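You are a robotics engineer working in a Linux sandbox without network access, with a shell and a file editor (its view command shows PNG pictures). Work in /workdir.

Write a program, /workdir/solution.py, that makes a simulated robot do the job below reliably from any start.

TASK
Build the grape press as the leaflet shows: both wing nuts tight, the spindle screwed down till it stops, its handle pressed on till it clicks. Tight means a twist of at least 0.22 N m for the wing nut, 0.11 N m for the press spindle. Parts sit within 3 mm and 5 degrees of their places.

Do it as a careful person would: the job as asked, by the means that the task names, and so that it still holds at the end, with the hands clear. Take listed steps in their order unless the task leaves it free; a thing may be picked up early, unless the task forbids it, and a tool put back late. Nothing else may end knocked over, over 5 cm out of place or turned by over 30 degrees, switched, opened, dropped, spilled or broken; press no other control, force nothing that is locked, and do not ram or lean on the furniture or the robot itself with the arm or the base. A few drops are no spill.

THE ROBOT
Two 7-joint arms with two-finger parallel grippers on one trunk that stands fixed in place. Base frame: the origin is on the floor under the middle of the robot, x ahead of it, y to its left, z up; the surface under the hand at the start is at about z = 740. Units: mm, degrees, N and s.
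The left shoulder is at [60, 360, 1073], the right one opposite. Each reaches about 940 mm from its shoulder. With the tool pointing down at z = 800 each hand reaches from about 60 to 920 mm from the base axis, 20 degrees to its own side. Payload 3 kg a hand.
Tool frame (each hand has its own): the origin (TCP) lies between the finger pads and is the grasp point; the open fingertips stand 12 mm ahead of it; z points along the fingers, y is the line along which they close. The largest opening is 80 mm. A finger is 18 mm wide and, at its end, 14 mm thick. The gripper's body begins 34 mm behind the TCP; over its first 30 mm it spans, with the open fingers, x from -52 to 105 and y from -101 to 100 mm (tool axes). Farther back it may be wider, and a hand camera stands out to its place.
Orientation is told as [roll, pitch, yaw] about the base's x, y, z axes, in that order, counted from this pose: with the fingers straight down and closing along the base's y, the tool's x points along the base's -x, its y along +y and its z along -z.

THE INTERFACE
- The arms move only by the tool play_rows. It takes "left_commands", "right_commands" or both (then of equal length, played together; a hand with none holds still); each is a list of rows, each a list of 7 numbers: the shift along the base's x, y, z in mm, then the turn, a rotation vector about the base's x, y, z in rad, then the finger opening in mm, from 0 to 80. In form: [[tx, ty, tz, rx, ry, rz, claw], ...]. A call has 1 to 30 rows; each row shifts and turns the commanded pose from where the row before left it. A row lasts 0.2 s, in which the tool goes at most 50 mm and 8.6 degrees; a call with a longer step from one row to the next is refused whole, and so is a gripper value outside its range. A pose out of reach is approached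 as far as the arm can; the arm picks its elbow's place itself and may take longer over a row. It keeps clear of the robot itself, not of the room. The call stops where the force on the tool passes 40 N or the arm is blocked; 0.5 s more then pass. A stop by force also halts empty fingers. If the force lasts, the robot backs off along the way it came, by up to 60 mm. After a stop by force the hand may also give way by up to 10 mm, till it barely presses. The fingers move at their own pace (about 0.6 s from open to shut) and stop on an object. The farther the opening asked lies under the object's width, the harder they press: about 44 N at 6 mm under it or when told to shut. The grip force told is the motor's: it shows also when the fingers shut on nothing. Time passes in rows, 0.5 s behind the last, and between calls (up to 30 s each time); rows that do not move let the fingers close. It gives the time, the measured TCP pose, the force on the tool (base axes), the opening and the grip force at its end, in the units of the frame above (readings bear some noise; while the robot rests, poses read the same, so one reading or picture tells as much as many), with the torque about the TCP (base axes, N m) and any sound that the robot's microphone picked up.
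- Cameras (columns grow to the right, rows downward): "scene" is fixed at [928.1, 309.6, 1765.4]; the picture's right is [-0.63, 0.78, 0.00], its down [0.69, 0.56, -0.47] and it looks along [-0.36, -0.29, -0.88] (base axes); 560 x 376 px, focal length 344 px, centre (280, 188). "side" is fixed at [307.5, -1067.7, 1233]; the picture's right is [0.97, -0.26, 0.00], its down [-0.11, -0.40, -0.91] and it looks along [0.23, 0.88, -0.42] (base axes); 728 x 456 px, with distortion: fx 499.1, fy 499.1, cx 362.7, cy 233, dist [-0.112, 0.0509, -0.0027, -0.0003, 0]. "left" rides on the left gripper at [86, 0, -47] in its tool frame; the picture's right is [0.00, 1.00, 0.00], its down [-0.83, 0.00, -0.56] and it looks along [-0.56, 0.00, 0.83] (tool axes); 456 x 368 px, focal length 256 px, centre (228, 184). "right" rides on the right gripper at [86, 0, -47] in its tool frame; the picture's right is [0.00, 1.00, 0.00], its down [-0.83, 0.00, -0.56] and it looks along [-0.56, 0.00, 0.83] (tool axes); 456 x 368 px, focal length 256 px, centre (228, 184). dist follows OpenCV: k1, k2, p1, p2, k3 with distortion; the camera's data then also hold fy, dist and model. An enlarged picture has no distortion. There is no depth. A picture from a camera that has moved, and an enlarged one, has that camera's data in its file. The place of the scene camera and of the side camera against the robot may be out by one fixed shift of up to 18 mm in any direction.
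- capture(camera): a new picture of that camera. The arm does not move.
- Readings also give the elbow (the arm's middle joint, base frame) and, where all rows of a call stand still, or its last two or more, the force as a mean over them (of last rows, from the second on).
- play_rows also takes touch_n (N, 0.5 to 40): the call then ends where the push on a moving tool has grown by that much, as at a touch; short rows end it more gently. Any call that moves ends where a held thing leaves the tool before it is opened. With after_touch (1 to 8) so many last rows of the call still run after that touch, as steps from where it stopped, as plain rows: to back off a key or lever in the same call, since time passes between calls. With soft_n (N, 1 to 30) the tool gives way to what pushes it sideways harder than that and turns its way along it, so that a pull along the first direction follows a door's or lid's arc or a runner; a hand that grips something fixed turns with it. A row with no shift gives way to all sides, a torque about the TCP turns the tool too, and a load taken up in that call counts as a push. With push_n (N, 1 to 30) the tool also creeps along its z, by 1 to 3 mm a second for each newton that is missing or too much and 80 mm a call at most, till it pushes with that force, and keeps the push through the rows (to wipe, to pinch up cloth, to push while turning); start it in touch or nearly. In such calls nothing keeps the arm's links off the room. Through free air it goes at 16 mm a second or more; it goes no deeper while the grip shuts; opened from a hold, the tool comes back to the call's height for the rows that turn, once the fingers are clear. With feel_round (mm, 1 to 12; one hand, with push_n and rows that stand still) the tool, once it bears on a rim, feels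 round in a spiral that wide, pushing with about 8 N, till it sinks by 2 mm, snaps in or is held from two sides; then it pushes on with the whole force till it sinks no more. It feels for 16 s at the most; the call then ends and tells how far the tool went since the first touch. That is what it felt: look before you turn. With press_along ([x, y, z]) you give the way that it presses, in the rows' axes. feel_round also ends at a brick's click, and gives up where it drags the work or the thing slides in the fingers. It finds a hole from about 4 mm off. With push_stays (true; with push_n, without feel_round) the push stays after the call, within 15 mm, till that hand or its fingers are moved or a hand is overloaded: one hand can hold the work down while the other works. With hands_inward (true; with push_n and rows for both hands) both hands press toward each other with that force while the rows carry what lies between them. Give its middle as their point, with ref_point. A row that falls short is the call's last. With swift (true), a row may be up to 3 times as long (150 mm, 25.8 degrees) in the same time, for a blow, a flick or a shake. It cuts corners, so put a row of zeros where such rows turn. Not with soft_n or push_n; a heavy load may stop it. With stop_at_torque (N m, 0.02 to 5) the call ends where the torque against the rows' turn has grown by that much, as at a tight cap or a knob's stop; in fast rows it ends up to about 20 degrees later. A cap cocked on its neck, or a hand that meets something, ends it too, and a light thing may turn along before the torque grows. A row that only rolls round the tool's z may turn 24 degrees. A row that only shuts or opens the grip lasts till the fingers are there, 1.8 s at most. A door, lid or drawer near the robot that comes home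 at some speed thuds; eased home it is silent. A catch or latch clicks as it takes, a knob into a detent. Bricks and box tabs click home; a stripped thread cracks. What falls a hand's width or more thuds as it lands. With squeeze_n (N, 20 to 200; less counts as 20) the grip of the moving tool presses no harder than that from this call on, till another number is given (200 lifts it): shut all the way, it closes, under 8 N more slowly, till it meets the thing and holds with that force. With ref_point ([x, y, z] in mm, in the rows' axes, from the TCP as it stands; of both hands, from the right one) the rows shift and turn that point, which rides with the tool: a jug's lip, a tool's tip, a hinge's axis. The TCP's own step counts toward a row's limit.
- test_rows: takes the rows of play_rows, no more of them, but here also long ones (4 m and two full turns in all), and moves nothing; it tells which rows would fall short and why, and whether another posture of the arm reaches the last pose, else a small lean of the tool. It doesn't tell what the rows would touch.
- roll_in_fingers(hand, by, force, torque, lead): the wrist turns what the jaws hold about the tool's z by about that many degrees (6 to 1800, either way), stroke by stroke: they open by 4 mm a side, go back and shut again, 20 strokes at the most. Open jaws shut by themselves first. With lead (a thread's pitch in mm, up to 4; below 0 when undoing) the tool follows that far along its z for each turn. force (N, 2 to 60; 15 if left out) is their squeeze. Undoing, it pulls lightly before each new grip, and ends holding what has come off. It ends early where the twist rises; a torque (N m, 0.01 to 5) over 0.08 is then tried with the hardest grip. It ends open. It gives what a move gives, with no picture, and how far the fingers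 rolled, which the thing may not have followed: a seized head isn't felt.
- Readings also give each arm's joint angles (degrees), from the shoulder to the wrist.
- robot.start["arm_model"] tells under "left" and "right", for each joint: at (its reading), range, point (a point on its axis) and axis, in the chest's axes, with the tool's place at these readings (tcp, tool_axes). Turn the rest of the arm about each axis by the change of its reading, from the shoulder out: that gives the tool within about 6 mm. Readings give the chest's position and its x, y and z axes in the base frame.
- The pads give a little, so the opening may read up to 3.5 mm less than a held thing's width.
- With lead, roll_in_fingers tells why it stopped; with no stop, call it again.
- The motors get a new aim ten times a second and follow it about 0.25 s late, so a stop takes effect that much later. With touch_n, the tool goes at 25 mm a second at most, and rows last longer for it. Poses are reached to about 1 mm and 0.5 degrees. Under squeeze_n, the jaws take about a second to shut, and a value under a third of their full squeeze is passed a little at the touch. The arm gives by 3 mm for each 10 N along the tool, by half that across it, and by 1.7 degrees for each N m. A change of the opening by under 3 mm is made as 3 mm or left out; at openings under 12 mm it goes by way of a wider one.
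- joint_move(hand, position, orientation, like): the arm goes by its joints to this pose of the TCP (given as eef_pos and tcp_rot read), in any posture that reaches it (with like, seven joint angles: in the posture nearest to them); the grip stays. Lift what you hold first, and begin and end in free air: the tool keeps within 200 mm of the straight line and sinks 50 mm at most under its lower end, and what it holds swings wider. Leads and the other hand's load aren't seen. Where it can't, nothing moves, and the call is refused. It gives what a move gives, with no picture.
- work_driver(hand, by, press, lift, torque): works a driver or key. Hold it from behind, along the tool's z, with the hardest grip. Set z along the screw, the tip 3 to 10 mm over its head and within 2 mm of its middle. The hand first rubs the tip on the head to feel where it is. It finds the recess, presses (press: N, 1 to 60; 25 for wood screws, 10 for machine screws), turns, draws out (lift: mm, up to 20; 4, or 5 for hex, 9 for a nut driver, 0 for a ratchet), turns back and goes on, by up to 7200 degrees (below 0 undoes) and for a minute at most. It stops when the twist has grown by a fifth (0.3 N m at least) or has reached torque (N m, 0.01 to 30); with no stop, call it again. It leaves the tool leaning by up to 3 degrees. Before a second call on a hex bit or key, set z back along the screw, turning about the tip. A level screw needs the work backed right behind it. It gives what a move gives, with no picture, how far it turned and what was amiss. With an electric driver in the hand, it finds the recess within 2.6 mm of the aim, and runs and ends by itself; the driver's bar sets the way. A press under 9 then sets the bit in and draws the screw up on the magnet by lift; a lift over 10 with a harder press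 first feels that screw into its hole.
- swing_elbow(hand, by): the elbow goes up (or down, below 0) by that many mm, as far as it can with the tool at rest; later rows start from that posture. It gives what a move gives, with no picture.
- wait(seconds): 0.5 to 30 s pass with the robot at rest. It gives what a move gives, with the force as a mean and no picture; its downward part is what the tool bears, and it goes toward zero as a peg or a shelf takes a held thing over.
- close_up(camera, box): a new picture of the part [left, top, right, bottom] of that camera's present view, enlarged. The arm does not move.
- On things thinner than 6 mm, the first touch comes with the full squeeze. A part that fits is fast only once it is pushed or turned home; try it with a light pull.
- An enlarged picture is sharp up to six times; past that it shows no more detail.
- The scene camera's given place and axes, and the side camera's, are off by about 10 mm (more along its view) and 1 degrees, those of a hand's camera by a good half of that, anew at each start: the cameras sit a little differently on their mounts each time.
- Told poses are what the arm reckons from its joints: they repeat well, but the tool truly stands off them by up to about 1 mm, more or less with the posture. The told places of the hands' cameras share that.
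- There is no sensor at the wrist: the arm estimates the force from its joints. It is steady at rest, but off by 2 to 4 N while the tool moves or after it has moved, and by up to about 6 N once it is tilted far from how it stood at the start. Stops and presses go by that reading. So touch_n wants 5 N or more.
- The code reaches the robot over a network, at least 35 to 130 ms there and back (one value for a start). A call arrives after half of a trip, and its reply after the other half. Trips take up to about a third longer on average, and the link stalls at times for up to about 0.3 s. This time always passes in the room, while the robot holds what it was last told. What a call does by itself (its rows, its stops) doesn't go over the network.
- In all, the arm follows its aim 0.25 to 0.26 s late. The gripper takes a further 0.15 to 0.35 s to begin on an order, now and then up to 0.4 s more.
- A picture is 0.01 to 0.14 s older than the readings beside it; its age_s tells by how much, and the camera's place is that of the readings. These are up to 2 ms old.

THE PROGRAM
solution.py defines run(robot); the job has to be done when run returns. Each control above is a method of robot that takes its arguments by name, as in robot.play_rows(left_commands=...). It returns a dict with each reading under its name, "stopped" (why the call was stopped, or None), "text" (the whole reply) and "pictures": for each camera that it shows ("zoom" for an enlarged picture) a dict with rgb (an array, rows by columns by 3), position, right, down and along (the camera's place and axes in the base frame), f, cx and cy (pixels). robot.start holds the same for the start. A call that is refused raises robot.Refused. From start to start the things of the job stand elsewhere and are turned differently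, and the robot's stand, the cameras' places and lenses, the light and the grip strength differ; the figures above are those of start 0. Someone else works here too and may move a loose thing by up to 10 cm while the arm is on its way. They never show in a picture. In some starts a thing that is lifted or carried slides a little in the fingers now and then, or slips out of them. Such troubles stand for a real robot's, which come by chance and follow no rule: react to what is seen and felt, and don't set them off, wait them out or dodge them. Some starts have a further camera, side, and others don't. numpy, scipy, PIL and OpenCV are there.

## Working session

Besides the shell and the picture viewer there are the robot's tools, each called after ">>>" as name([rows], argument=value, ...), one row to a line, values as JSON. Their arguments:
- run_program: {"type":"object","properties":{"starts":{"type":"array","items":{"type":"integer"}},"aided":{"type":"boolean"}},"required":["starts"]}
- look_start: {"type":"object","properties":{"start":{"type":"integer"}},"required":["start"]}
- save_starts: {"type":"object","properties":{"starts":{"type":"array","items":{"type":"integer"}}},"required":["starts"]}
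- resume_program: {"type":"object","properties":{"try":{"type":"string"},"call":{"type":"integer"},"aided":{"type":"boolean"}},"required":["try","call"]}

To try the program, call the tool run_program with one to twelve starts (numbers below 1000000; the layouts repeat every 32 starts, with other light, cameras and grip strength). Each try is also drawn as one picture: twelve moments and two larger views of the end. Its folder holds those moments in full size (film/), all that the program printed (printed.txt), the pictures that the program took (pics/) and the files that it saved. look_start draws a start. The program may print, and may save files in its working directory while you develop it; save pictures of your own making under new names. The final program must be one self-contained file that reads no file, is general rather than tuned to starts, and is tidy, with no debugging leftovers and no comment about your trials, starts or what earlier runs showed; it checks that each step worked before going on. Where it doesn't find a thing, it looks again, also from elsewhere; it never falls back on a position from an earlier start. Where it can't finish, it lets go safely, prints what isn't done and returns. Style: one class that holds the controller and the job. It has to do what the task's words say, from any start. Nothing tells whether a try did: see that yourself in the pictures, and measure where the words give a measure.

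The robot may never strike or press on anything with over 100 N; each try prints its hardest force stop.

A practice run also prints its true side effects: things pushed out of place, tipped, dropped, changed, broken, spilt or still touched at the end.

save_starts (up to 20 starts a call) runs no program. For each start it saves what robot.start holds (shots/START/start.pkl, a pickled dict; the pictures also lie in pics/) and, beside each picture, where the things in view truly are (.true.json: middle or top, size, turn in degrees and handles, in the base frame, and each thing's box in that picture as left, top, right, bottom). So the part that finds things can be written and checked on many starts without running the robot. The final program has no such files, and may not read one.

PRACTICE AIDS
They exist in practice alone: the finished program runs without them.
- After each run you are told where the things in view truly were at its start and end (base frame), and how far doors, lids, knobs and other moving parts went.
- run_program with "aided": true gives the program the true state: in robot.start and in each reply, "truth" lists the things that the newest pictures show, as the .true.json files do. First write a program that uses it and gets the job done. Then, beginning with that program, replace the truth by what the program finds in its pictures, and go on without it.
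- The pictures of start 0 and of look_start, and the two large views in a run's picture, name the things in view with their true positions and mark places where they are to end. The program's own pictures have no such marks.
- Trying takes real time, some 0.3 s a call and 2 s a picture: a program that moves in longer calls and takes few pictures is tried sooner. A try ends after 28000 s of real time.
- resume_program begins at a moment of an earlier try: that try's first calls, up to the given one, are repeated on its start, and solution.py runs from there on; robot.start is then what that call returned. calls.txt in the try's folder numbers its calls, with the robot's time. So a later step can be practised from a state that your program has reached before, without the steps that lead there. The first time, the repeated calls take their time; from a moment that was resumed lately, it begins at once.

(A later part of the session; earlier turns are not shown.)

```bash
cd /workdir; cat src/h_job.py src/z_dev.py src/j_run.py
```

```text
    # Planning.

    def hold_cost(self, hand, tool, opening, relief, stroke=0):
        """What it costs to have a hand at a frame, to turn it there by a stroke and to lift it; inf where it can't be."""
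        if lean_of(tool) > 61 or hand_headroom(relief, tool, opening) < -0.6:
            return np.inf
        body = carry(tool, hand_skin(opening)[1][::5])[:, :2]
        aside = min(np.linalg.norm(body - arm.shoulder[:2], axis=1).min() - (115 if side == hand else 140) for side, arm in self.arms.items())
        joints = self.posture(hand, tool)
        if joints is None or aside < 0:
            return np.inf
        wrist = wrist_skin(self.arms[hand], joints)
        if headroom(relief[1], wrist) < 5:
            return np.inf
        if any(self.posture(hand, shift(0, 0, rise) @ tool) is None for rise in (90, max(0, 1000 - tool[2, 3]))):
            return np.inf
        turned = joints if not stroke else self.posture(hand, nudged(tool, np.radians([0, 0, 0, 0, 0, -stroke]), tool[:3, 3]))
        if turned is None or abs(turned[6] - joints[6]) > np.pi:
            return np.inf
        limits = np.degrees(np.abs(self.arms[hand].limits - np.array([joints, turned])[..., None]).min(axis=(0, 2)))
        strain = max(0, 25 - (limits - (0, 0, 0, 20, 0, 0, 0)).min())
        tight = sum(hand_headroom(relief, tool, opening, grade) < -0.6 for grade in (1, 2))
        balks = sum(side == hand and np.linalg.norm((frame - tool)[:2, 3]) < 30 and angle_between(frame, tool) < 25 for side, frame in self.balks)
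        return 3 * tight + 0.2 * strain + 0.2 * max(0, 30 - headroom(relief[3], wrist)) + 0.1 * max(0, 60 - aside) + 15 * balks

    def picks(self, thing, suits, relief, slides):
        """The ways to pick a thing up with the grips that suit, each with the least that it costs; cheapest first."""
        if thing is self.held:
            yield from [Item(hand=self.hand, grip=thing.grip, slide=np.zeros(3), least=0, cost=0)] * bool(suits(thing.grip))
            return
        options = []
        for grip in filter(suits, all_grips(thing.kind)):
            tool = thing.frame @ grip.frame
            if tool[2, 2] < -0.49 and abs(tool[2, 1]) < 0.57:
                least = grip.cost + 0.12 * lean_of(tool) + 12 * abs(tool[2, 1])
                options += [(least + 2 * (hand != self.hand), hand, grip) for hand in HANDS
                            if np.linalg.norm(carry(tool, (0, 0, -207)) - self.arms[hand].shoulder) < 810]
        for least, hand, grip in sorted(options, key=lambda option: option[0]):
            fitted = grip_with_room(thing, grip, relief)
            cost = self.hold_cost(hand, thing.frame @ fitted.frame, fitted.opening, relief) if fitted else np.inf
            for slide in slides * bool(cost < np.inf):
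                if not slide.any() or self.hold_cost(hand, shift(slide) @ thing.frame @ fitted.frame, grip.width, relief) < np.inf:
                    yield Item(hand=hand, grip=fitted, slide=slide, least=least, cost=least + cost + fitted.cost - grip.cost)
                    break

    def best_move(self, kind, picks, seats, relief):
        """The cheapest of the picks together with a seat that it reaches, or None."""
        best, costs = Item(cost=np.inf), {}
        for pick in picks if seats else ():
            if pick.least + 1.5 + min(seat.cost for seat in seats) > best.cost:
                break
            opening = pick.grip.width + 9
            for seat in seats * hand_passes(seats[0].frame, kind, pick.grip.frame, opening):
                for yaw in seat.yaws:
                    goal = seat.frame @ turn("z", yaw)
                    tool = goal @ pick.grip.frame
                    least = pick.cost + seat.cost + 0.12 * lean_of(tool)
                    if least + 0.5 < best.cost:
                        key = pick.hand, opening, (np.round(tool, 1) + 0.0).tobytes()
                        if key not in costs:
                            costs[key] = self.hold_cost(pick.hand, tool, opening - 1, relief, seat.stroke)
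                        if least + costs[key] < best.cost and least + costs[key] + seat.onward() < best.cost:
                            best = Item(**{**vars(pick), "seat": seat, "goal": goal, "cost": least + costs[key] + seat.onward()})
        return best if best.cost < np.inf else None

    def open_places(self, kind):
        """The places on the press that still lack a part of this kind."""
        taken = [thing.frame[:2, 3] for thing in self.fixed if thing.kind == kind]
        places = [self.first("base").frame @ place for place in STEPS[kind].places]
        return [place for place in places if all(np.linalg.norm(place[:2, 3] - other) > 15 for other in taken)]

    def press_to_come(self, kind):
        """The parts that the press will have gained when the last one of a kind is due."""
        kinds = list(STEPS)[:list(STEPS).index(kind) + (kind in COUNTS)]
        return [Item(kind=earlier, frame=place) for earlier in kinds for place in self.open_places(earlier)]

    def press_seats(self, kind):
        step = STEPS[kind]
        return [Item(place=place, frame=place @ shift(0, 0, step.stop), entry=step.entry - step.stop, cost=0, onward=lambda: 0,
                     yaws=ROUND if kind in ("nut", *ALIKE) else (0, 180), stroke=FIRST_STROKE * (kind in THREADS))
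                for place in self.open_places(kind)]

    def mounting_hands(self, thing):
        """The hands that could take a part to the press, were it well placed for them."""
        grips = [Item(**{**vars(grip), "frame": grip.frame @ shift(0, 0, -2)}) for grip in all_grips(thing.kind)
                 if grip.mounts and grip.pitch < 16][:20]
        return [hand for hand in HANDS if self.best_move(thing.kind, [Item(hand=hand, grip=grip, least=0, cost=0) for grip in grips],
                                                         self.press_seats(thing.kind), self.relief(thing))]

    def bench_seats(self, thing, rest):
        """Free places on the bench where a thing can rest so, and from where a hand can take it on to the press."""
        body, base = SHAPES[thing.kind], self.first("base").frame[:3, 3]
        relief = relief_of(self.things(thing) + self.press_to_come(thing.kind))
        hands = self.mounting_hands(thing) or HANDS
        middle = carry(rest, body.middle) * (1, 1, 0)
        spots, spare = free_spots(relief, self.bench, np.linalg.norm((carry(rest, body.corners) - middle)[:, :2], axis=1).max())
        reaches = np.array([np.linalg.norm(spots - self.arms[hand].shoulder[:2], axis=1) for hand in hands])
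        strain = np.abs(reaches - 540).min(axis=0)
        from_press, from_here = (np.linalg.norm(spots - point[:2], axis=1) for point in (base, middle_of(thing)))
        costs = (0.1 * np.maximum(100 - spare, 0) + 0.006 * (from_press + from_here) + 0.02 * np.maximum(strain - 60, 0)
                 + 0.1 * np.maximum(230 - from_press, 0) + 0.2 * np.maximum(100 - from_here, 0) + 1000 * (strain > 200))
        costs += sum(100 * (np.linalg.norm(spots - spot, axis=1) < 100) for spot in self.shunned)
        grips = sorted(all_grips(thing.kind), key=lambda grip: max(lean_of(rest @ grip.frame), grip.pitch) + 3 * grip.cost
                       + 100 * abs((rest @ grip.frame)[2, 1]))[:2]

        def onward(frame):
            fitted = filter(None, (grip_with_room(Item(kind=thing.kind, frame=frame), grip, relief) for grip in grips))
            return min([self.hold_cost(hand, frame @ grip.frame, grip.opening, relief) for grip in fitted for hand in hands] + [40])

        seats = []
        while len(seats) < 120 and costs.min(initial=1000) < 1000:
            spot = spots[costs.argmin()]
            for yaw in range(0, 360, 30):
                frame = shift(*spot, BENCH_Z) @ turn("z", yaw) @ shift(-middle) @ rest
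                seats.append(Item(place=None, frame=frame, entry=0, cost=costs.min(), onward=cache(partial(onward, frame)), yaws=(0,), stroke=0))
            costs[np.linalg.norm(spots - spot, axis=1) < 90] = 1000
        return seats

    def plan(self, thing, mount):
        """The next move for a thing: to its place if that is asked for and can be, else to where it is better to take.
        None where it can't be picked up."""
        kind, relief = thing.kind, self.relief(thing)
        slides = ways_out(thing, self.fixed, self.loose) if thing is not self.held else []
        if mount:
            move = self.best_move(kind, self.picks(thing, lambda grip: grip.mounts, relief, slides), self.press_seats(kind), relief)
            if move:
                return move
        rests = [tidied(kind, rest) for rest in probes_of(kind).rests if kind != "spindle" or 60 < tilt_of(rest) < 95]
        nearest = max(rests, key=lambda rest: rest[2, :3] @ thing.frame[2, :3])
        for rest in sorted((rest for rest in rests if rest is nearest or tilt_of(rest) < tilt_of(thing.frame) - 45), key=tilt_of):
            picks = list(islice(self.picks(thing, lambda grip: lean_of(rest @ grip.frame) < 61 and abs((rest @ grip.frame)[2, 1]) < 0.57,
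                                           relief, slides), 12))
            move = picks and self.best_move(kind, picks, self.bench_seats(thing, rest), relief)
            if move:
                return move
        return None

    def ease_of(self, thing, others):
        """The least that it costs to pick a thing up from among some others."""
        picks = self.picks(thing, lambda grip: True, relief_of(others), ways_out(thing, self.fixed, []))
        return min((pick.cost for pick in islice(picks, 10)), default=np.inf)

    def gets_shut_in(self, thing):
        """Whether the growing press will make a part much harder to pick up."""
        if thing.shut_in is None:
            later = self.ease_of(thing, self.fixed + self.press_to_come(thing.kind))
            thing.shut_in = later > 9 and later >= self.ease_of(thing, self.fixed) + 4
        return thing.shut_in

    def plan_drag(self, thing):
        """A move that drags a thing, under the shut fingertips, to where it can be picked up.  Or None."""
        relief, points, near = self.relief(thing), skin_of(thing), neighbours(thing, self.things(), 110)
        touches = list(islice(((hand, tool) for tool in touches_on(thing) for hand in HANDS
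                               if self.hold_cost(hand, tool, 0, relief) < np.inf), 40))
        room = cv2.distanceTransform(np.uint8(relief[0] < points[:, 2].min() + 3), cv2.DIST_L2, 3) * CELL
        slides = [length * turn("z", yaw)[:3, 0] for length in (25, 45, 75) for yaw in range(0, 360, 20)]
        slides.sort(key=lambda slide: 0.15 * np.linalg.norm(slide) - np.minimum(room[cells_of(points + slide)], 40).mean())
        for slide in slides:
            ways = (touch for touch in touches if all(
                self.hold_cost(touch[0], shift(share * slide) @ touch[1], 0, relief) < np.inf for share in (1, 0.3, 0.6)))
            if inside_by(self.bench, points + slide).min() > 20 and slides_free(points, slide, near) and (way := next(ways, None)):
                if self.ease_of(Item(kind=thing.kind, frame=shift(slide) @ thing.frame), self.fixed) < np.inf:
                    return Item(hand=way[0], grip=Item(frame=inverse(thing.frame) @ way[1], opening=0), slide=slide, seat=None)
        return None

    def move_toward(self, thing, due, depth):
        """The thing to move, with its move, so as to get on with a thing: itself, or what is in its way.  Or None."""
        close = neighbours(thing, self.loose, 110)
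        in_way = [other for other in neighbours(thing, close, 60) if catches_on(skin_of(thing), other, 0)]
        if not in_way:
            move = self.plan(thing, thing.kind == due)
            if not move and depth and self.ease_of(thing, self.fixed) == np.inf:
                move = self.plan_drag(thing)
            if move:
                return thing, move
            if depth and self.ease_of(thing, self.fixed) < self.ease_of(thing, self.things(thing)):
                in_way = sorted(close, key=lambda other: self.ease_of(thing, [one for one in self.things(thing) if one is not other]))
        options = (self.move_toward(other, due, depth - 1) for other in in_way if depth and other.moves < 3)
        return next(filter(None, options), None)

    def next_move(self, due):
        """The thing to move next, with its move, while parts of a kind are due.  Or None."""
        parts = [thing for thing in self.loose if thing.kind == due]
        for thing in sorted(filter(self.gets_shut_in, self.loose), key=lambda thing: thing.kind != due):
            option = self.move_toward(thing, due, 2)
            if option:
                return option
        options = list(filter(None, (self.move_toward(thing, due, 0) for thing in parts if tilt_of(thing.frame) < 20)))
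        if options:
            return min(options, key=lambda option: option[1].cost + 5 * (option[1].hand != self.hand) + 30 * (option[1].seat.place is None))
        return next(filter(None, (self.move_toward(thing, due, depth) for depth in (0, 2) for thing in parts)), None)


import pickle, os, time, traceback  #D
def show(T): return '(%.1f %.1f %.1f y%.1f t%.1f)' % (*T[:3, 3], heading(T[:3, 0]) if tilt_of(T) < 45 else heading(T[:3, 2]), tilt_of(T))  #D
def delta(a, b, axes=None):  #D
    R = np.eye(3) if axes is None else axes[:3, :3]; p = a[:3, 3] if axes is None else axes[:3, 3]; D = b @ inverse(a)  #D
    return 'd[%.1f %.1f %.1f|%.1f %.1f %.1f]' % (*((carry(D, p) - p) @ R), *(np.degrees(rotvec_of(D)) @ R))  #D
def _note(self, s):  #D
    with open('log.txt', 'a') as f: f.write('%d %.0f %s\n' % (getattr(self, 'calls', 0), self.reading['clock'], s))  #D
def _trace(self, control, arguments, reply):  #D
    self.calls = getattr(self, 'calls', 0) + 1  #D
    if control in ('capture', 'close_up'): return  #D
    a = {k: (len(v) if k.endswith('commands') else v) for k, v in arguments.items()}  #D
    with open('trace.txt', 'a') as f: f.write('%d %.1f %s %s | %s %s F%s T%s gap %s J%s | %s\n' % (self.calls, self.reading['clock'], control, a, self.read('eef_pos').tolist(), self.read('tcp_rot').tolist(), self.read('force').tolist(), self.read('ft_torque').tolist(), self.read('finger_gap'), self.read('joint angles').round().astype(int).tolist(), reply.get('stopped')))  #D
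    with open('text.txt', 'a') as f: f.write('== %d\n%s\n' % (self.calls, '\n'.join(l for l in reply['text'].split('\n') if not l.startswith(('left_', 'right_', 'chest', 'clock')))))  #D
def _keep(self, name, views, *more):  #D
    os.makedirs('kept', exist_ok=True); pickle.dump((views, more, self.things()), open('kept/%d_%s.pkl' % (self.calls, name), 'wb'))  #D
def _save(self):  #D
    os.makedirs('state', exist_ok=True)  #D
    pickle.dump({k: v for k, v in vars(self).items() if k not in ('robot', 'mapped', 'reading')} | {'reading': {k: v for k, v in self.reading.items() if k != 'pictures'}, 'mapped': None}, open('state/%d.pkl' % self.calls, 'wb'))  #D
def resumed(robot, tr, call):  #D
    j = PressBuilder.__new__(PressBuilder); j.__dict__.update(pickle.load(open(f'/workdir/runs/{tr}/state/{call}.pkl', 'rb'))); j.robot = robot; j.reading.update(robot.start); j.aim = getattr(j, 'aim', j.pose()); return j  #D
PressBuilder.note, PressBuilder.trace, PressBuilder.keep, PressBuilder.save = _note, _trace, _keep, _save  #D

    # The job.

    def due(self):
        """The kind of part that the leaflet asks for next, or None."""
        return next((kind for kind in STEPS if self.open_places(kind)), None)

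    def missing(self):
        kinds = [thing.kind for thing in self.things()]
        return [kind for kind in PROOF for _ in range(COUNTS.get(kind, 1) - kinds.count(kind))]

    def note_seated(self):
        """Counts the loose parts that sit on their places as parts of the press."""
        for thing in list(self.loose):
            rise = STEPS[thing.kind].stop * (thing.kind in (*THREADS, "handle"))
            for place in self.open_places(thing.kind):
                if thing is not self.held and sits(thing.kind, thing.frame, place, rise):
                    self.forget(thing)
                    local = inverse(place) @ thing.frame
                    thing.frame = place @ shift(0, 0, np.clip(local[2, 3], 0, rise)) @ turn("z", heading(local[:, 0]) * (thing.kind == "nut"))
                    thing.place, thing.home = place, not rise
                    self.fixed.append(thing)
                    self.doubted = []
                    self.note(f"MOUNTED {thing.kind}")  #D

    def search(self):
        """Looks for what is missing, each time in another way."""
        self.searches += 1
        if self.searches % 3 == 2:
            self.look_round(self.first("base").frame[:3, 3])
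        else:
            self.look_everywhere(self.searches)

    def move_part(self, due):
        option = self.next_move(due)
        if option is None:
            stuck = next(thing for thing in self.loose if thing.kind == due)
            if stuck is not self.inspected:
                return self.inspect(stuck)
            self.lose(stuck, middle_of(stuck))
            raise RuntimeError(f"no {due} can be picked up")
        thing, move = option
        self.note(f"plan {thing.kind} {show(thing.frame)} {move.hand} lean {lean_of(thing.frame @ move.grip.frame):.0f} slide {move.slide.round()}" + (f" w{move.grip.width} /{lean_of(move.goal @ move.grip.frame):.0f} to {show(move.goal)} cost {move.cost:.0f}" if move.seat else " DRAG"))  #D
        if (tilt_of(thing.frame) > 5 or not thing.resting) and thing is not self.inspected:
            return self.inspect(thing)
        self.hover(move.hand, thing.frame @ move.grip.frame, move.grip.opening)
        if self.confirm(thing):
            self.inspected, thing.looks = None, 0
            thing.moves += 1
            if move.seat is None:
                return self.drag(thing, move)
            self.pick(thing, move)
            self.put(move)

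    def step(self):
        """Does the next thing that the job needs.  Tells whether there was one."""
        if self.bench is None:
            self.survey()
            return True
        self.note_seated()
        self.save()  #D
        due, missing = self.due(), self.missing()
        unfinished = next((thing for thing in self.fixed if thing.kind in STEPS and not thing.home), None)
        self.searches *= bool(missing)
        if self.held:
            self.held.moves += 1
            move = self.grips(self.held) and self.plan(self.held, self.held.kind == due and self.held.moves % 3 != 0)
            self.put(move) if move else self.set_down()
        elif self.doubts:
            self.look_round(self.doubts.pop())
        elif unfinished:
            self.screw_home(unfinished) if unfinished.kind in THREADS else self.press_home(unfinished)
        elif due is None:
            return False
        elif missing and not self.searches or not any(thing.kind == due for thing in self.loose):
            if self.searches >= 6:
                return False
            self.search()
        else:
            self.move_part(due)
        return True

    def recover(self):
        """After a trouble: gets the hand clear, and notes where to look."""
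        self.aim = self.pose()
        gap, low = self.read("finger_gap"), self.over(self.aim)[2, 3] - self.aim[2, 3] > 5
        if self.held and gap < 1.2:
            self.lose(self.held, self.aim[:3, 3])
            self.held = None
        else:
            self.balks.append((self.hand, self.bound_for))
            self.doubts += [self.aim[:3, 3]] * bool(low and not self.held)
        if not self.held and not self.opening[self.hand]:
            self.jaws(min(gap + 9, 80))
        self.feel_toward(self.over(self.aim), 25)

    def undone(self):
        if self.bench is None:
            return list(STEPS)
        homes = [thing.kind for thing in self.fixed if thing.kind in STEPS and thing.home]
        return [kind for kind in STEPS if homes.count(kind) < COUNTS.get(kind, 1)]

    def run(self):
        troubles, upset = 0, False
        for _ in range(300):
            try:
                if upset:
                    self.recover()
                elif troubles > 24 or not self.step():
                    break
                upset = False
            except (RuntimeError, self.robot.Refused) as trouble:
                self.note(f"TROUBLE {str(trouble)[:150]} @{traceback.extract_tb(trouble.__traceback__)[2].name}>{traceback.extract_tb(trouble.__traceback__)[-2].name}")  #D
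                troubles, upset = troubles + 1, not upset
        with suppress(RuntimeError, self.robot.Refused):
            if self.held:
                self.set_down()
            self.park()
        print("Not done: " + ", ".join(self.undone()) if self.undone() else "The press is built.")


def run(robot):
    PressBuilder(robot).run()
```

```bash
cd /workdir; cat src/i_handle.py; cat tmp/ed.py tmp/sm.py tmp/tr.sh tmp/k.py tmp/det.py tmp/loadS.py; ls tmp/n41*; ls runs | tail -12
```

```text
    # Handling.

    def grips(self, thing):
        """Whether the jaws hold something as wide as the thing's grip.  A nut may turn in a grip that only moves it."""
        width = thing.grip.width
        narrowest = min(width, 18) if thing.kind == "nut" and not thing.grip.mounts else width
        return max(narrowest - 4.5, 1.2) < self.read("finger_gap") < width + 2.5

    def check_hold(self):
        """Measures how the held thing sits in the fingers."""
        held, tool = self.held, self.pose()
        held.frame = tool @ inverse(held.grip.frame)
        if not self.grips(held):
            raise RuntimeError(f"the {held.kind} has slipped")
        views = [self.close_view(held)]
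        seen = fit_held(views, SHAPES[held.kind], held.frame, tool, 2 if held.kind in ("nut", "handle") else 0.3, placed(self.things(held)))
        self.keep("hold", views, held, seen)  #D
        self.note(f"hold {held.kind} {seen.score:.2f} len {seen.length:.0f} {delta(held.frame, seen.frame, tool)} gap {self.read('finger_gap')}")  #D
        if seen.score > 0.25:
            held.frame, held.grip.frame = seen.frame, inverse(seen.frame) @ tool

    def hover(self, hand, tool, opening):
        self.work_with(hand)
        self.opening[hand] = float(opening)
        self.travel(self.over(tool), rest=3)

    def descend(self, tool, force=8):
        """Goes straight down to a frame, or till it touches.  Gives the height that is left."""
        above = shift(0, 0, self.aim[2, 3] - tool[2, 3]) @ tool
        if gap_between(self.aim, above) > 0.2 or angle_between(self.aim, above) > 0.2:
            self.glide(path(self.aim, above, 10))
        self.feel_toward(tool, force)
        return self.pose()[2, 3] - tool[2, 3]

    def lift_off(self):
        self.glide(path(self.aim, self.over(self.aim), 15), rest=3)

    def let_go(self, opening):
        if self.pose()[2, 3] > self.aim[2, 3] + 1.2:
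            self.play([shift(0, 0, self.pose()[2, 3] - self.aim[2, 3]) @ self.aim])
        self.jaws(opening)
        self.held = None

    def pick(self, thing, move):
        tool = thing.frame @ move.grip.frame
        left = self.descend(tool)
        if left > 3.5:
            raise RuntimeError(f"something is in the way to the {thing.kind}")
        if self.aim[2, 3] > tool[2, 3] + 0.1:
            self.play([shift(0, 0, 1.5) @ self.aim])
        self.jaws(0)
        thing.grip = Item(**vars(move.grip))
        thing.grip.frame = thing.grip.frame @ shift(carry(inverse(tool), self.pose()[:3, 3]) * (1, 0, 1))
        if not self.grips(thing):
            raise RuntimeError(f"the fingers missed the {thing.kind}")
        self.held = thing
        way = [shift(0, 0, 1.5) @ self.aim, shift(move.slide + (0, 0, 1.5)) @ self.aim] if move.slide.any() else []
        for stop in way + [shift(move.slide + (0, 0, 30)) @ self.aim]:
            if self.feel_toward(stop, 16):
                raise RuntimeError(f"the {thing.kind} has caught on something")
        self.lift_off()
        self.check_hold()

    def drag(self, thing, move):
        if self.descend(shift(0, 0, -4) @ thing.frame @ move.grip.frame) > 7:
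            raise RuntimeError(f"something is in the way to the {thing.kind}")
        self.lose(thing, middle_of(thing) + move.slide / 2)
        self.play([self.aim] * 5 + path(self.aim, shift(move.slide) @ self.aim, 3), push_n=10)
        self.glide(path(self.aim, shift(0, 0, 50) @ self.over(self.aim), 15))

    def sight_seat(self, move):
        """The frame that the held thing is to get, as the camera sees the press from close by."""
        if move.seat.place is None:
            return move.goal
        guide = self.first(STEPS[self.held.kind].guide)
        view = self.close_view(guide)
        seen = fit([view], SHAPES[guide.kind], guide.frame, freedom(1.5, 1, 0.5, 0), 4, placed(self.things(guide)))
        self.keep("seat", [view], guide, seen)  #D
        self.note(f"seat {guide.kind} {seen.score:.2f} len {seen.length:.0f} {delta(guide.frame, seen.frame)}")  #D
        return seen.frame @ inverse(guide.frame) @ move.goal if seen.score > 0.3 else move.goal

    def insert(self, move):
        """Lowers the held thing onto its seat from just over it.  Tells whether it got there."""
        thing, above = self.held, shift(0, 0, move.seat.entry + 8)
        self.feel_toward(above @ move.goal @ thing.grip.frame)
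        self.play([], rest=2)
        self.check_hold()
        goal = self.sight_seat(move)
        tool = goal @ thing.grip.frame
        self.glide(path(self.aim, above @ tool, 10))
        if move.seat.place is None:
            return self.descend(shift(0, 0, -4) @ tool, 7) < 10
        for _ in range(5):
            left = self.pose()[2, 3] - tool[2, 3]
            self.feel_toward(shift(0, 0, -left - 3 * (thing.kind != "sleeve")) @ self.aim, 14)
            self.note(f"put {thing.kind} {delta(tool, self.pose())} F {self.read('force')}")  #D
            if self.pose()[2, 3] - tool[2, 3] < 2.8:
                return True
            if self.read("force")[2] > 6 or self.pose()[2, 3] - tool[2, 3] > left - 1.5:
                self.play([], rest=3, push_n=14, feel_round=3, press_along=[0, 0, -1])
                self.check_hold()
                self.note(f"FELT {thing.kind} left {thing.frame[2, 3] - goal[2, 3]:.1f} {delta(tool, self.pose())} F {self.read('force')}")  #D
                tool = shift(0, 0, goal[2, 3] - thing.frame[2, 3]) @ self.pose()
                if thing.frame[2, 3] - goal[2, 3] > move.seat.entry - 2:
                    break
        return self.pose()[2, 3] - tool[2, 3] < 2.8

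    def put(self, move):
        thing, place = self.held, move.seat.place
        self.travel(self.over(shift(0, 0, move.seat.entry + 8) @ move.goal @ thing.grip.frame))
        self.heard = ""
        if not self.insert(move):
            self.shunned += [move.goal[:2, 3]] * (place is None)
            raise RuntimeError(f"the {thing.kind} does not go down to its seat")
        if move.seat.stroke:
            self.play([nudged(self.aim, share * np.r_[0, 0, -1.5, 0, 0, -np.radians(move.seat.stroke)], move.goal[:3, 3])
                       for share in np.linspace(0.1, 1, 10)], stop_at_torque=0.5)
        released = self.pose() @ inverse(thing.grip.frame)
        self.let_go(thing.grip.width + 9)
        if place is None:
            thing.frame, thing.resting, thing.shut_in = tidied(thing.kind, move.goal), True, False
        else:
            rise = STEPS[thing.kind].stop * (thing.kind in (*THREADS, "handle"))
            yaw = heading((inverse(place) @ released)[:, 0]) * (thing.kind == "nut")
            thing.frame, thing.resting = place @ shift(0, 0, rise) @ turn("z", yaw), False
        self.lift_off()
        if place is None:
            self.confirm(thing)
        elif not self.is_there(thing):
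            self.inspect(thing)

    def is_there(self, thing):
        """Whether a close look shows a part of the press sitting where it is thought to be."""
        view = self.close_view(thing)
        seen = track([view], SHAPES[thing.kind], thing.frame, freedom(3, 3, 3, 3), placed(self.things(thing)))
        self.keep("seated", [view], thing, seen)  #D
        self.note(f"seated {thing.kind} {seen.score:.2f} len {seen.length:.0f} {delta(thing.frame, seen.frame)}")  #D
        return seen.score > 0.8 * PROOF[thing.kind] and sits(thing.kind, seen.frame, thing.frame)

    def set_down(self):
        """Lowers what the jaws hold onto a free part of the bench, however it sits, and lets go of it."""
        thing, start = self.held, self.aim
        spots, spare = free_spots(self.relief(thing), self.bench, SHAPES[thing.kind].radius)
        costs = np.linalg.norm(spots - start[:2, 3], axis=1) + 3 * np.maximum(90 - spare, 0)
        floor = BENCH_Z + 3 - min(carry(start, points)[:, 2].min() for points in hand_skin(40))
        lows = (shift(*(spot - start[:2, 3]), floor) @ start for spot in spots[np.argsort(costs)])
        low = next((low for low in lows if self.hold_cost(self.hand, low, 40, self.relief(thing)) < np.inf), None)
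        if low is None:
            raise RuntimeError(f"there is no room to put the {thing.kind} down")
        self.travel(self.over(low))
        self.descend(low, 7)
        self.let_go(min(self.read("finger_gap") + 20, 80))
        self.lose(thing, low[:3, 3])
        self.lift_off()

    # Screwing and pressing.

    def twist(self, by, sink=0.0, pace=15):
        """The frames that roll the tool, clockwise as seen from above, while it sinks."""
        shares = np.linspace(0, 1, int(abs(by) // pace) + 2)[1:]
        return [shift(0, 0, -sink * share) @ self.aim @ turn("z", by * share) for share in shares]

    def stroke_left(self, hand, roll, stroke):
        """How much is left, at this angle of the last joint, of a stroke in the middle of that joint's range."""
        return stroke / 2 + SIDE[hand] * (roll - np.degrees(self.arms[hand].limits[6].mean()))

    def tighten(self, thread):
        """Turns on in small steps.  Tells whether the twist got as high as it should; the arm's give measures it too."""
        twists = [0.0]
        told = []  #D
        for _ in range((310 - thread.stroke) // 10):
            self.play(self.twist(5), rest=3)
            give = wrap(heading(self.pose()[:, 0]) - heading(self.aim[:, 0]))
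            twists.append((give / GIVE + self.read("ft_torque")[2]) / 2)
            told.append(f"{give / GIVE:.2f}/{self.read('ft_torque')[2]:.2f}")  #D
            if min(twists[-2:]) > thread.torque:
                break
        self.note(f"tighten {' '.join(told)} gap {self.read('finger_gap')}")  #D
        return min(twists[-2:]) > thread.torque

    def screw_grip(self, thing):
        """The hand and the grip, square on a nut's hub or on the spindle's collar, for the longest first stroke."""
        thread, relief, options = THREADS[thing.kind], self.relief(thing), []
        for hand, yaw in product(HANDS, ROUND if thing.kind in ALIKE else (0, 180)):
            grip = tool_frame((0, 0, thread.spot), yaw)
            joints = self.posture(hand, thing.frame @ grip, 12)
            if joints is not None:
                left = self.stroke_left(hand, np.degrees(joints[6]), thread.stroke)
                cost = self.hold_cost(hand, shift(0, 0, 6) @ thing.frame @ grip, thread.opening, relief)
                options.append((cost + 0.02 * abs(left - thread.stroke) + 6 * (hand != self.hand) + 50 * (left < 30), hand, grip))
        if not options:
            raise RuntimeError(f"the {thing.kind} is out of reach")
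        return min(options, key=lambda option: option[0])[1:]

    def sight_screwed(self, thing):
        """Measures the height and the yaw of a nut or of the spindle on the press."""
        views, others, winged = [self.close_view(thing)], placed(self.things(thing)), thing.kind == "nut"
        guesses = [thing.place @ shift(0, 0, rise) @ turn("z", yaw)
                   for rise in np.arange(0, STEPS[thing.kind].stop + 1, 4) for yaw in range(0, 180 if winged else 1, 20)]
        fits = [fit(views, SHAPES[thing.kind], guess, freedom(0.7, 2, 10 * winged, 0), 4, others) for guess in [thing.frame, *guesses]]
        seen = max(fits, key=lambda found: found.score + 0.05 * (found is fits[0]))
        self.keep("height", views, thing, seen)  #D
        self.note(f"height {thing.kind} {seen.score:.2f} {delta(thing.frame, seen.frame)} over {seen.frame[2, 3] - thing.place[2, 3]:.1f} first {fits[0].score:.2f}")  #D
        if seen.score > PROOF[thing.kind]:
            thing.frame = seen.frame

    def screw_home(self, thing):
        """Screws a nut or the spindle down, stroke by stroke, till it is tight."""
        thread, planned = THREADS[thing.kind], thing.frame
        hand, grip = self.screw_grip(thing)
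        self.hover(hand, planned @ grip, thread.opening)
        self.sight_screwed(thing)
        if angle_between(thing.frame, planned) > 20:
            return
        if self.descend(thing.frame @ grip) > 4:
            raise RuntimeError(f"something is in the way to the {thing.kind}")
        lowest, tight, turned = thing.place[2, 3] + thread.spot, False, 0
        top = max(self.aim[2, 3] - 1, lowest)
        while not tight and turned < (top - lowest + 4) / thread.pitch * 360:
            by = self.stroke_left(hand, self.read("joint angles")[6], thread.stroke)
            if by < 25:
                self.jaws(thread.opening)
                back = self.twist(-thread.stroke + by * (thing.kind in ALIKE), pace=23)
                self.glide([shift(0, 0, 2) @ frame for frame in [self.aim, *back]] + back[-1:])
                by = thread.stroke + by * (thing.kind not in ALIKE)
            self.jaws(0)
            if not -5 < self.read("finger_gap") - thread.width < 8:
                raise RuntimeError(f"the fingers missed the {thing.kind}")
            start, sink = self.aim, self.aim[2, 3] - max(lowest, top - (turned + by) * thread.pitch / 360)
            if self.play(self.twist(by, sink), stop_at_torque=0.1 + thread.torque * 0.6):
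                tight = self.tighten(thread)
            turned += max(10, wrap(heading(start[:, 0]) - heading(self.aim[:, 0]) - 160) + 160)
        self.note(f"turned {turned:.0f} tight {tight}")  #D
        tight = tight or self.tighten(thread)
        thing.frame = thing.place @ turn("z", heading((inverse(thing.place) @ self.pose())[:, 0]) * (thing.kind == "nut"))
        before = self.pose(), self.read("ft_torque")[2]  #D
        self.let_go(thread.opening)
        self.note(f"sprang {delta(before[0], self.pose())} Tz {before[1]} -> {self.read('ft_torque')[2]}")  #D
        self.lift_off()
        self.sight_screwed(thing)
        if not tight or thing.frame[2, 3] - thing.place[2, 3] > 2.5:
            raise RuntimeError(f"the {thing.kind} is not tight")
        thing.home = True

    def press_home(self, thing):
        """Presses on the handle's hub with the shut fingertips till it clicks."""
        relief = self.relief(thing)
        tools = [(hand, thing.place @ tool_frame((0, 0, 31.8), yaw)) for hand in HANDS for yaw in ROUND]
        hand, tool = min(tools, key=lambda way: self.hold_cost(*way, 0, relief) + 6 * (way[0] != self.hand))
        if not self.clicked():
            self.hover(hand, tool, 0)
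            self.descend(tool)
        for _ in range(14):
            if self.clicked() or self.read("force")[2] > 34:
                break
            self.play([shift(0, 0, -2) @ self.aim], rest=2)
            self.note(f"press {delta(tool, self.pose())} F {self.read('force')} {self.heard}")  #D
        self.lift_off()
        if not self.clicked():
            raise RuntimeError("the handle has not clicked")
        thing.frame, thing.home = thing.place, True

    def clicked(self):
        return "snap" in self.heard or "click" in self.heard
def sub(f, a, b, n=1):
    p='/workdir/src/'+f; s=open(p).read()
    assert s.count(a)>=1, (f, a[:60])
    assert n!=1 or s.count(a)==1, (f, 'many', a[:60])
    open(p,'w').write(s.replace(a,b))
def cut(f, a, b, new):
    """replace from a up to (not including) b"""
    p='/workdir/src/'+f; s=open(p).read()
    i=s.index(a); j=s.index(b,i+1) if b else len(s)
    open(p,'w').write(s[:i]+new+s[j:])
"""sm.py RUNPREFIX [pattern]: summary of logs"""
import sys,glob,re
pat=re.compile(sys.argv[2] if len(sys.argv)>2 else 'TROUBLE|CRASH|Error|FELT|DRAG|gone')
for d in sorted(glob.glob(f'/workdir/runs/{sys.argv[1]}*'),key=lambda d:int(d.split('start')[-1])):
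    L=open(d+'/log.txt').read().split('\n'); n=int(d.split('start')[-1])
    print('##',d.split('/')[-1],'L%d'%(n%32),'mounted',sum('MOUNTED' in l for l in L),'|',open(d+'/printed.txt').read().strip()[-80:].replace('\n',' '))
    last=None;k=0;out=0
    for l in L:
        if pat.search(l):
            l=re.sub(r'stopped in row \d+ \((\w+) hand\): ',r'\1 ',l); l=re.sub(r'(; the commanded pose[^@]*| \(the readings[^@]*)',' ',l)
            key=l.split(' ',2)[-1]
            if key==last: k+=1; continue
            if k: print('   x',k)
            k=0; last=key; out+=1
            if out<=int(sys.argv[3] if len(sys.argv)>3 else 10): print('  ',l[:170])
    if k: print('   x',k)
#!/bin/bash
# tr.sh RUN FROM TO : trace and log
r=/workdir/runs/$1
(awk -v a=$2 -v b=$3 '$1>=a && $1<=b' $r/trace.txt | sed -E "s/play_rows //; s/_commands//; s/[{}']//g; s/ T\[[^]]*\]//; s/stopped in row ([0-9]+) \([a-z]+ hand\): /STOP\1 /; s/\| None//; s/, /,/g" | cut -c1-175; awk -v a=$2 -v b=$3 '$1>=a && $1<=b {print $1".5", "  >>", $0}' $r/log.txt | cut -c1-175) | sort -n -s -k1,1
"""k.py run call_name ... : overlays of kept views"""
from loadS import *
import glob
ims=[]; run=sys.argv[1]
for a in sys.argv[2:]:
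    if '_start' in a: run=a; continue
    for f in sorted(glob.glob(f'/workdir/runs/{run}/kept/{a}_*.pkl' if a.isdigit() else f'/workdir/runs/{run}/kept/{a}.pkl')):
        views,more,things=pickle.load(open(f,'rb'))
        for v in views:
            sc=456/v.size[0]*float(os.environ.get('S',1))
            if more:
                t,seen=more[:2]
                im=overlay(v,[(SHAPES[t.kind],seen.frame)],[],sc) if not os.environ.get('RAW') else overlay(v,[],[],sc)
            else: im=overlay(v,placed(things),[],sc)
            cv2.putText(im,f.split('/')[-1][:-4],(3,15),0,.5,(255,255,255),1); ims.append(im)
c=int(os.environ.get('C',3))
while len(ims)%c and len(ims)>c: ims.append(ims[0]*0)
cv2.imwrite('/workdir/tmp/m.png',np.vstack([np.hstack(ims[i:i+c]) for i in range(0,len(ims),c)]))
from loadS import *
ALL=[k for k in SHAPES if k not in('base','leaflet') for _ in range(COUNTS.get(k,1))]
verbose=P.VERBOSE='-v' in sys.argv
def log(paint,seed,val,proofs): print('  ',paint,seed.round(),'%.2f'%val,' '.join('%s%s:%.2f'%(p.kind,'' if p.resting else '*',p.score) for p in proofs))
for n in [int(a) for a in sys.argv[1:] if a[0]!='-']:
    V,base=prep(n); T=truth(n); t=time.time()
    B=base['left']; known=[Item(kind='base',frame=B)]
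    bench=b=bench_top(V,B)
    low=np.r_[b.min(0),BENCH_Z]; high=np.r_[b.max(0),BENCH_Z+108]
    L=find_leaflet(V,B); known+=L
    F=find_things(V,ALL,known,bench,low,high)
    pickle.dump((known+F,bench),open(f'/workdir/data/found{n}.pkl','wb'))
    s=''.join('le:%.2f'%l.score for l in L); left=list(ALL)
    for f in F:
        left.remove(f.kind); c=[x for x in T if x.kind==f.kind]
        if not c: s+=' %s:%.2f'%(f.kind[:2],f.score)+(show(inverse(B)@f.frame) if f.kind=='leaflet' else ''); continue
        m=middle_of(f); x=min(c,key=lambda x:np.linalg.norm(x.centre-m)); e=np.linalg.norm(x.centre-m); dt=abs(min(tilt_of(f.frame),180-tilt_of(f.frame))-x.tilt)
        if e>2.5 or dt>4 or f.score<PROOF[f.kind]+.06: s+=' [%s%s %.2f e%.1f t%d/%d]'%(f.kind,'' if f.resting else '*',f.score,e,tilt_of(f.frame),x.tilt)
    print(n,'%.0fs'%(time.time()-t),(b-B[:2,3]).round().ravel(),s,'MISSING %s'%left if left else '',flush=True)
import sys; sys.path.insert(0,'/workdir')
from dev import *
from press import *
import time,json
def truth(n):
    T={}
    for c in('scene','left','right','side'):
        f=f'/workdir/shots/{n}/pics/000_{c}.true.json'
        if os.path.exists(f):
            for t in json.load(open(f))['things']: T[tuple(t['centre'])]=t
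    names={'oak stave':'stave','wooden ram':'ram','iron hoop':'hoop','spacer sleeve':'sleeve','oak crossbeam':'beam','wing nut':'nut','press spindle':'spindle','cross handle':'handle'}
    return [Item(kind=names[t['name']],centre=np.array(t['centre']),yaw=t['yaw'],tilt=t['tilt']) for t in T.values()]
def prep(n):
    f=f'/workdir/data/prep{n}.pkl'
    if os.path.exists(f): return pickle.load(open(f,'rb'))
    S=pickle.load(open(f'/workdir/data/survey{n}.pkl','rb')); out=[]; base={}
    for h in HANDS:
        C=[v for c in S['calib'] for v in c if v.hand==h]; W=[s for s in S['stops'] if s[0].hand==h]
        tint=bench_tint([dict(rgb=v[0].rgb) for v in W])
        W=[mosaic(s[0],s[1:]) for s in W]
        for v in C+W: v.bench[1:]=tint; v.screens=[(FINGERS[s],v.tool@shift(0,s*v.gap/2,0)) for s in(-1,1)]
        r=calibrate(C+W,shift(*S['B'][:2],740)); base[h]=r.frame
        print(n,h,show(r.frame),'%.2f'%r.score)
        out+=W+C[::2]
    pickle.dump((out,base),open(f,'wb'))
    return out,base
tmp/n41.py
tmp/n41b.py
tmp/n41c.py
026_start37
026_start38
026_start39
027_start33
028_start40
028_start41
028_start42
028_start43
028_start44
028_start45
028_start46
028_start47
```

```bash
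cd /workdir; cat tmp/n41.py tmp/n41b.py tmp/n41c.py; ls runs/028_start41 runs/028_start41/kept | head -60; ls runs/028_start41/pics | head -30; ls runs/028_start41/pics | wc -l; df -h /workdir | tail -1; du -sh runs data
```

```text
from loadS import *
import glob
f=sorted(glob.glob('/workdir/runs/028_start41/kept/*_everywhere.pkl'),key=lambda f:int(f.split('/')[-1].split('_')[0]))[0]
views,more,things=pickle.load(open(f,'rb'))
ims=[]
for p in [(498,-53,750),(629,-177,750)]:
    for v in best_views(views,np.array([p],float),6):
        u=project(v,np.array(p,float))[0].astype(int); 
        pad=cv2.copyMakeBorder(v.rgb,60,60,60,60,cv2.BORDER_CONSTANT)
        c=pad[u[1]:u[1]+120,u[0]:u[0]+120]
        pm,sc=paint_map(v,STEEL,placed(things),np.array([[0,-900],[1500,900.]]))
        pm=cv2.copyMakeBorder(cv2.resize(pm,v.rgb.shape[1::-1]),60,60,60,60,cv2.BORDER_CONSTANT)[u[1]:u[1]+120,u[0]:u[0]+120]
        ims.append(cv2.resize(np.vstack([c[...,::-1],np.repeat(pm[...,:1],3,2)]),None,fx=1.7,fy=1.7))
        print(v.bench.round(2), (tones(smoothed(v.rgb,1))-v.bench)[u[1],u[0]].round(2))
cv2.imwrite('/workdir/tmp/m.png',np.vstack([np.hstack(ims[:6]),np.hstack(ims[6:])]))
from loadS import *
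import glob
views,more,things=pickle.load(open('/workdir/runs/028_start41/kept/297_everywhere.pkl','rb'))
ims=[]
for v in views[2:18:4]:
    pm,sc=paint_map(v,STEEL,placed(things),np.array([[0,-900],[1500,900.]]))
    ims.append(np.vstack([cv2.resize(v.rgb[...,::-1],(400,323)),np.repeat(cv2.resize(pm,(400,323))[...,:1],3,2)]))
    t=tones(smoothed(v.rgb,1.5)).reshape(-1,3); rgb=v.rgb.reshape(-1,3)
    print(v.bench.round(2))
    for lo in (4.6,4.8,5.0,5.1,5.2,5.3,5.4):
        m=(t[:,0]>lo)&(t[:,0]<lo+.1)
        if m.sum()>500: print('   ',lo,m.sum(),np.median(t[m],0)[1:].round(2),np.median(rgb[m],0))
cv2.imwrite('/workdir/tmp/m.png',np.hstack(ims))
import cv2,numpy as np,glob,sys
d=sys.argv[1]
F=sorted(glob.glob(d+'/pics/*.png'),key=lambda f:int(f.split('/')[-1].split('_')[0]))
k=0
for i,f in enumerate(F[:140]):
    if 'zoom' not in f and all('zoom' in g for g in F[i+1:i+5]):
        a=cv2.imread(f)[...,::-1]; h,w=a.shape[:2]
        s='%s %s p50 %s p95 %s max %s |'%(f.split('/')[-1],a.shape[:2],np.median(a.reshape(-1,3),0),np.percentile(a.reshape(-1,3),95,0),a.max((0,1)))
        for g,(x,y) in zip(F[i+1:i+5],((0,0),(0,h//2),(w//2,0),(w//2,h//2))):
            t=cv2.imread(g)[...,::-1]; s+=' %.2f'%(t.mean()/a[y:y+h//2,x:x+w//2].mean())
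        print(s); k+=1
        if k in (2,4):
            out=[]
            for g,(x,y) in zip(F[i+1:i+5],((0,0),(0,h//2),(w//2,0),(w//2,h//2))):
                t=cv2.GaussianBlur(cv2.resize(cv2.imread(g)[...,::-1],(w//2,h//2),interpolation=cv2.INTER_AREA),(0,0),2); p=cv2.GaussianBlur(a[y:y+h//2,x:x+w//2],(0,0),2)
                for c in range(3): print('     ',c,[ (v,int(np.median(t[...,c][abs(p[...,c].astype(int)-v)<2]))) for v in (60,100,140,170,200,220,235,245,252) if (abs(p[...,c].astype(int)-v)<2).sum()>20]) if c<2 else 0
runs/028_start41:
calls.txt
film
film.png
kept
log.txt
pics
printed.txt
solution.py
state
text.txt
trace.txt

runs/028_start41/kept:
1121_everywhere.pkl
297_everywhere.pkl
300_confirm.pkl
307_hold.pkl
312_hold.pkl
313_seat.pkl
320_seated.pkl
328_confirm.pkl
335_hold.pkl
341_hold.pkl
347_confirm.pkl
350_confirm.pkl
357_hold.pkl
363_hold.pkl
364_seat.pkl
371_seated.pkl
375_confirm.pkl
382_hold.pkl
387_hold.pkl
388_seat.pkl
394_seated.pkl
397_confirm.pkl
405_hold.pkl
410_hold.pkl
411_seat.pkl
418_seated.pkl
421_confirm.pkl
428_hold.pkl
434_hold.pkl
435_seat.pkl
442_seated.pkl
448_confirm.pkl
455_hold.pkl
461_hold.pkl
462_seat.pkl
469_seated.pkl
472_confirm.pkl
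479_hold.pkl
484_hold.pkl
485_seat.pkl
492_seated.pkl
495_confirm.pkl
502_hold.pkl
508_hold.pkl
509_seat.pkl
516_seated.pkl
000_left.json
000_left.png
000_right.json
000_right.png
000_scene.json
000_scene.png
000_side.json
000_side.png
006_left.json
006_left.png
009_left.json
009_left.png
010_zoom.json
010_zoom.png
012_left.json
012_left.png
013_zoom.json
013_zoom.png
016_left.json
016_left.png
017_zoom.json
017_zoom.png
020_left.json
020_left.png
021_zoom.json
021_zoom.png
025_left.json
025_left.png
026_zoom.json
026_zoom.png
1448
/dev/vda        252G   12G   70G  15% /
7.6G	runs
2.4G	data
```

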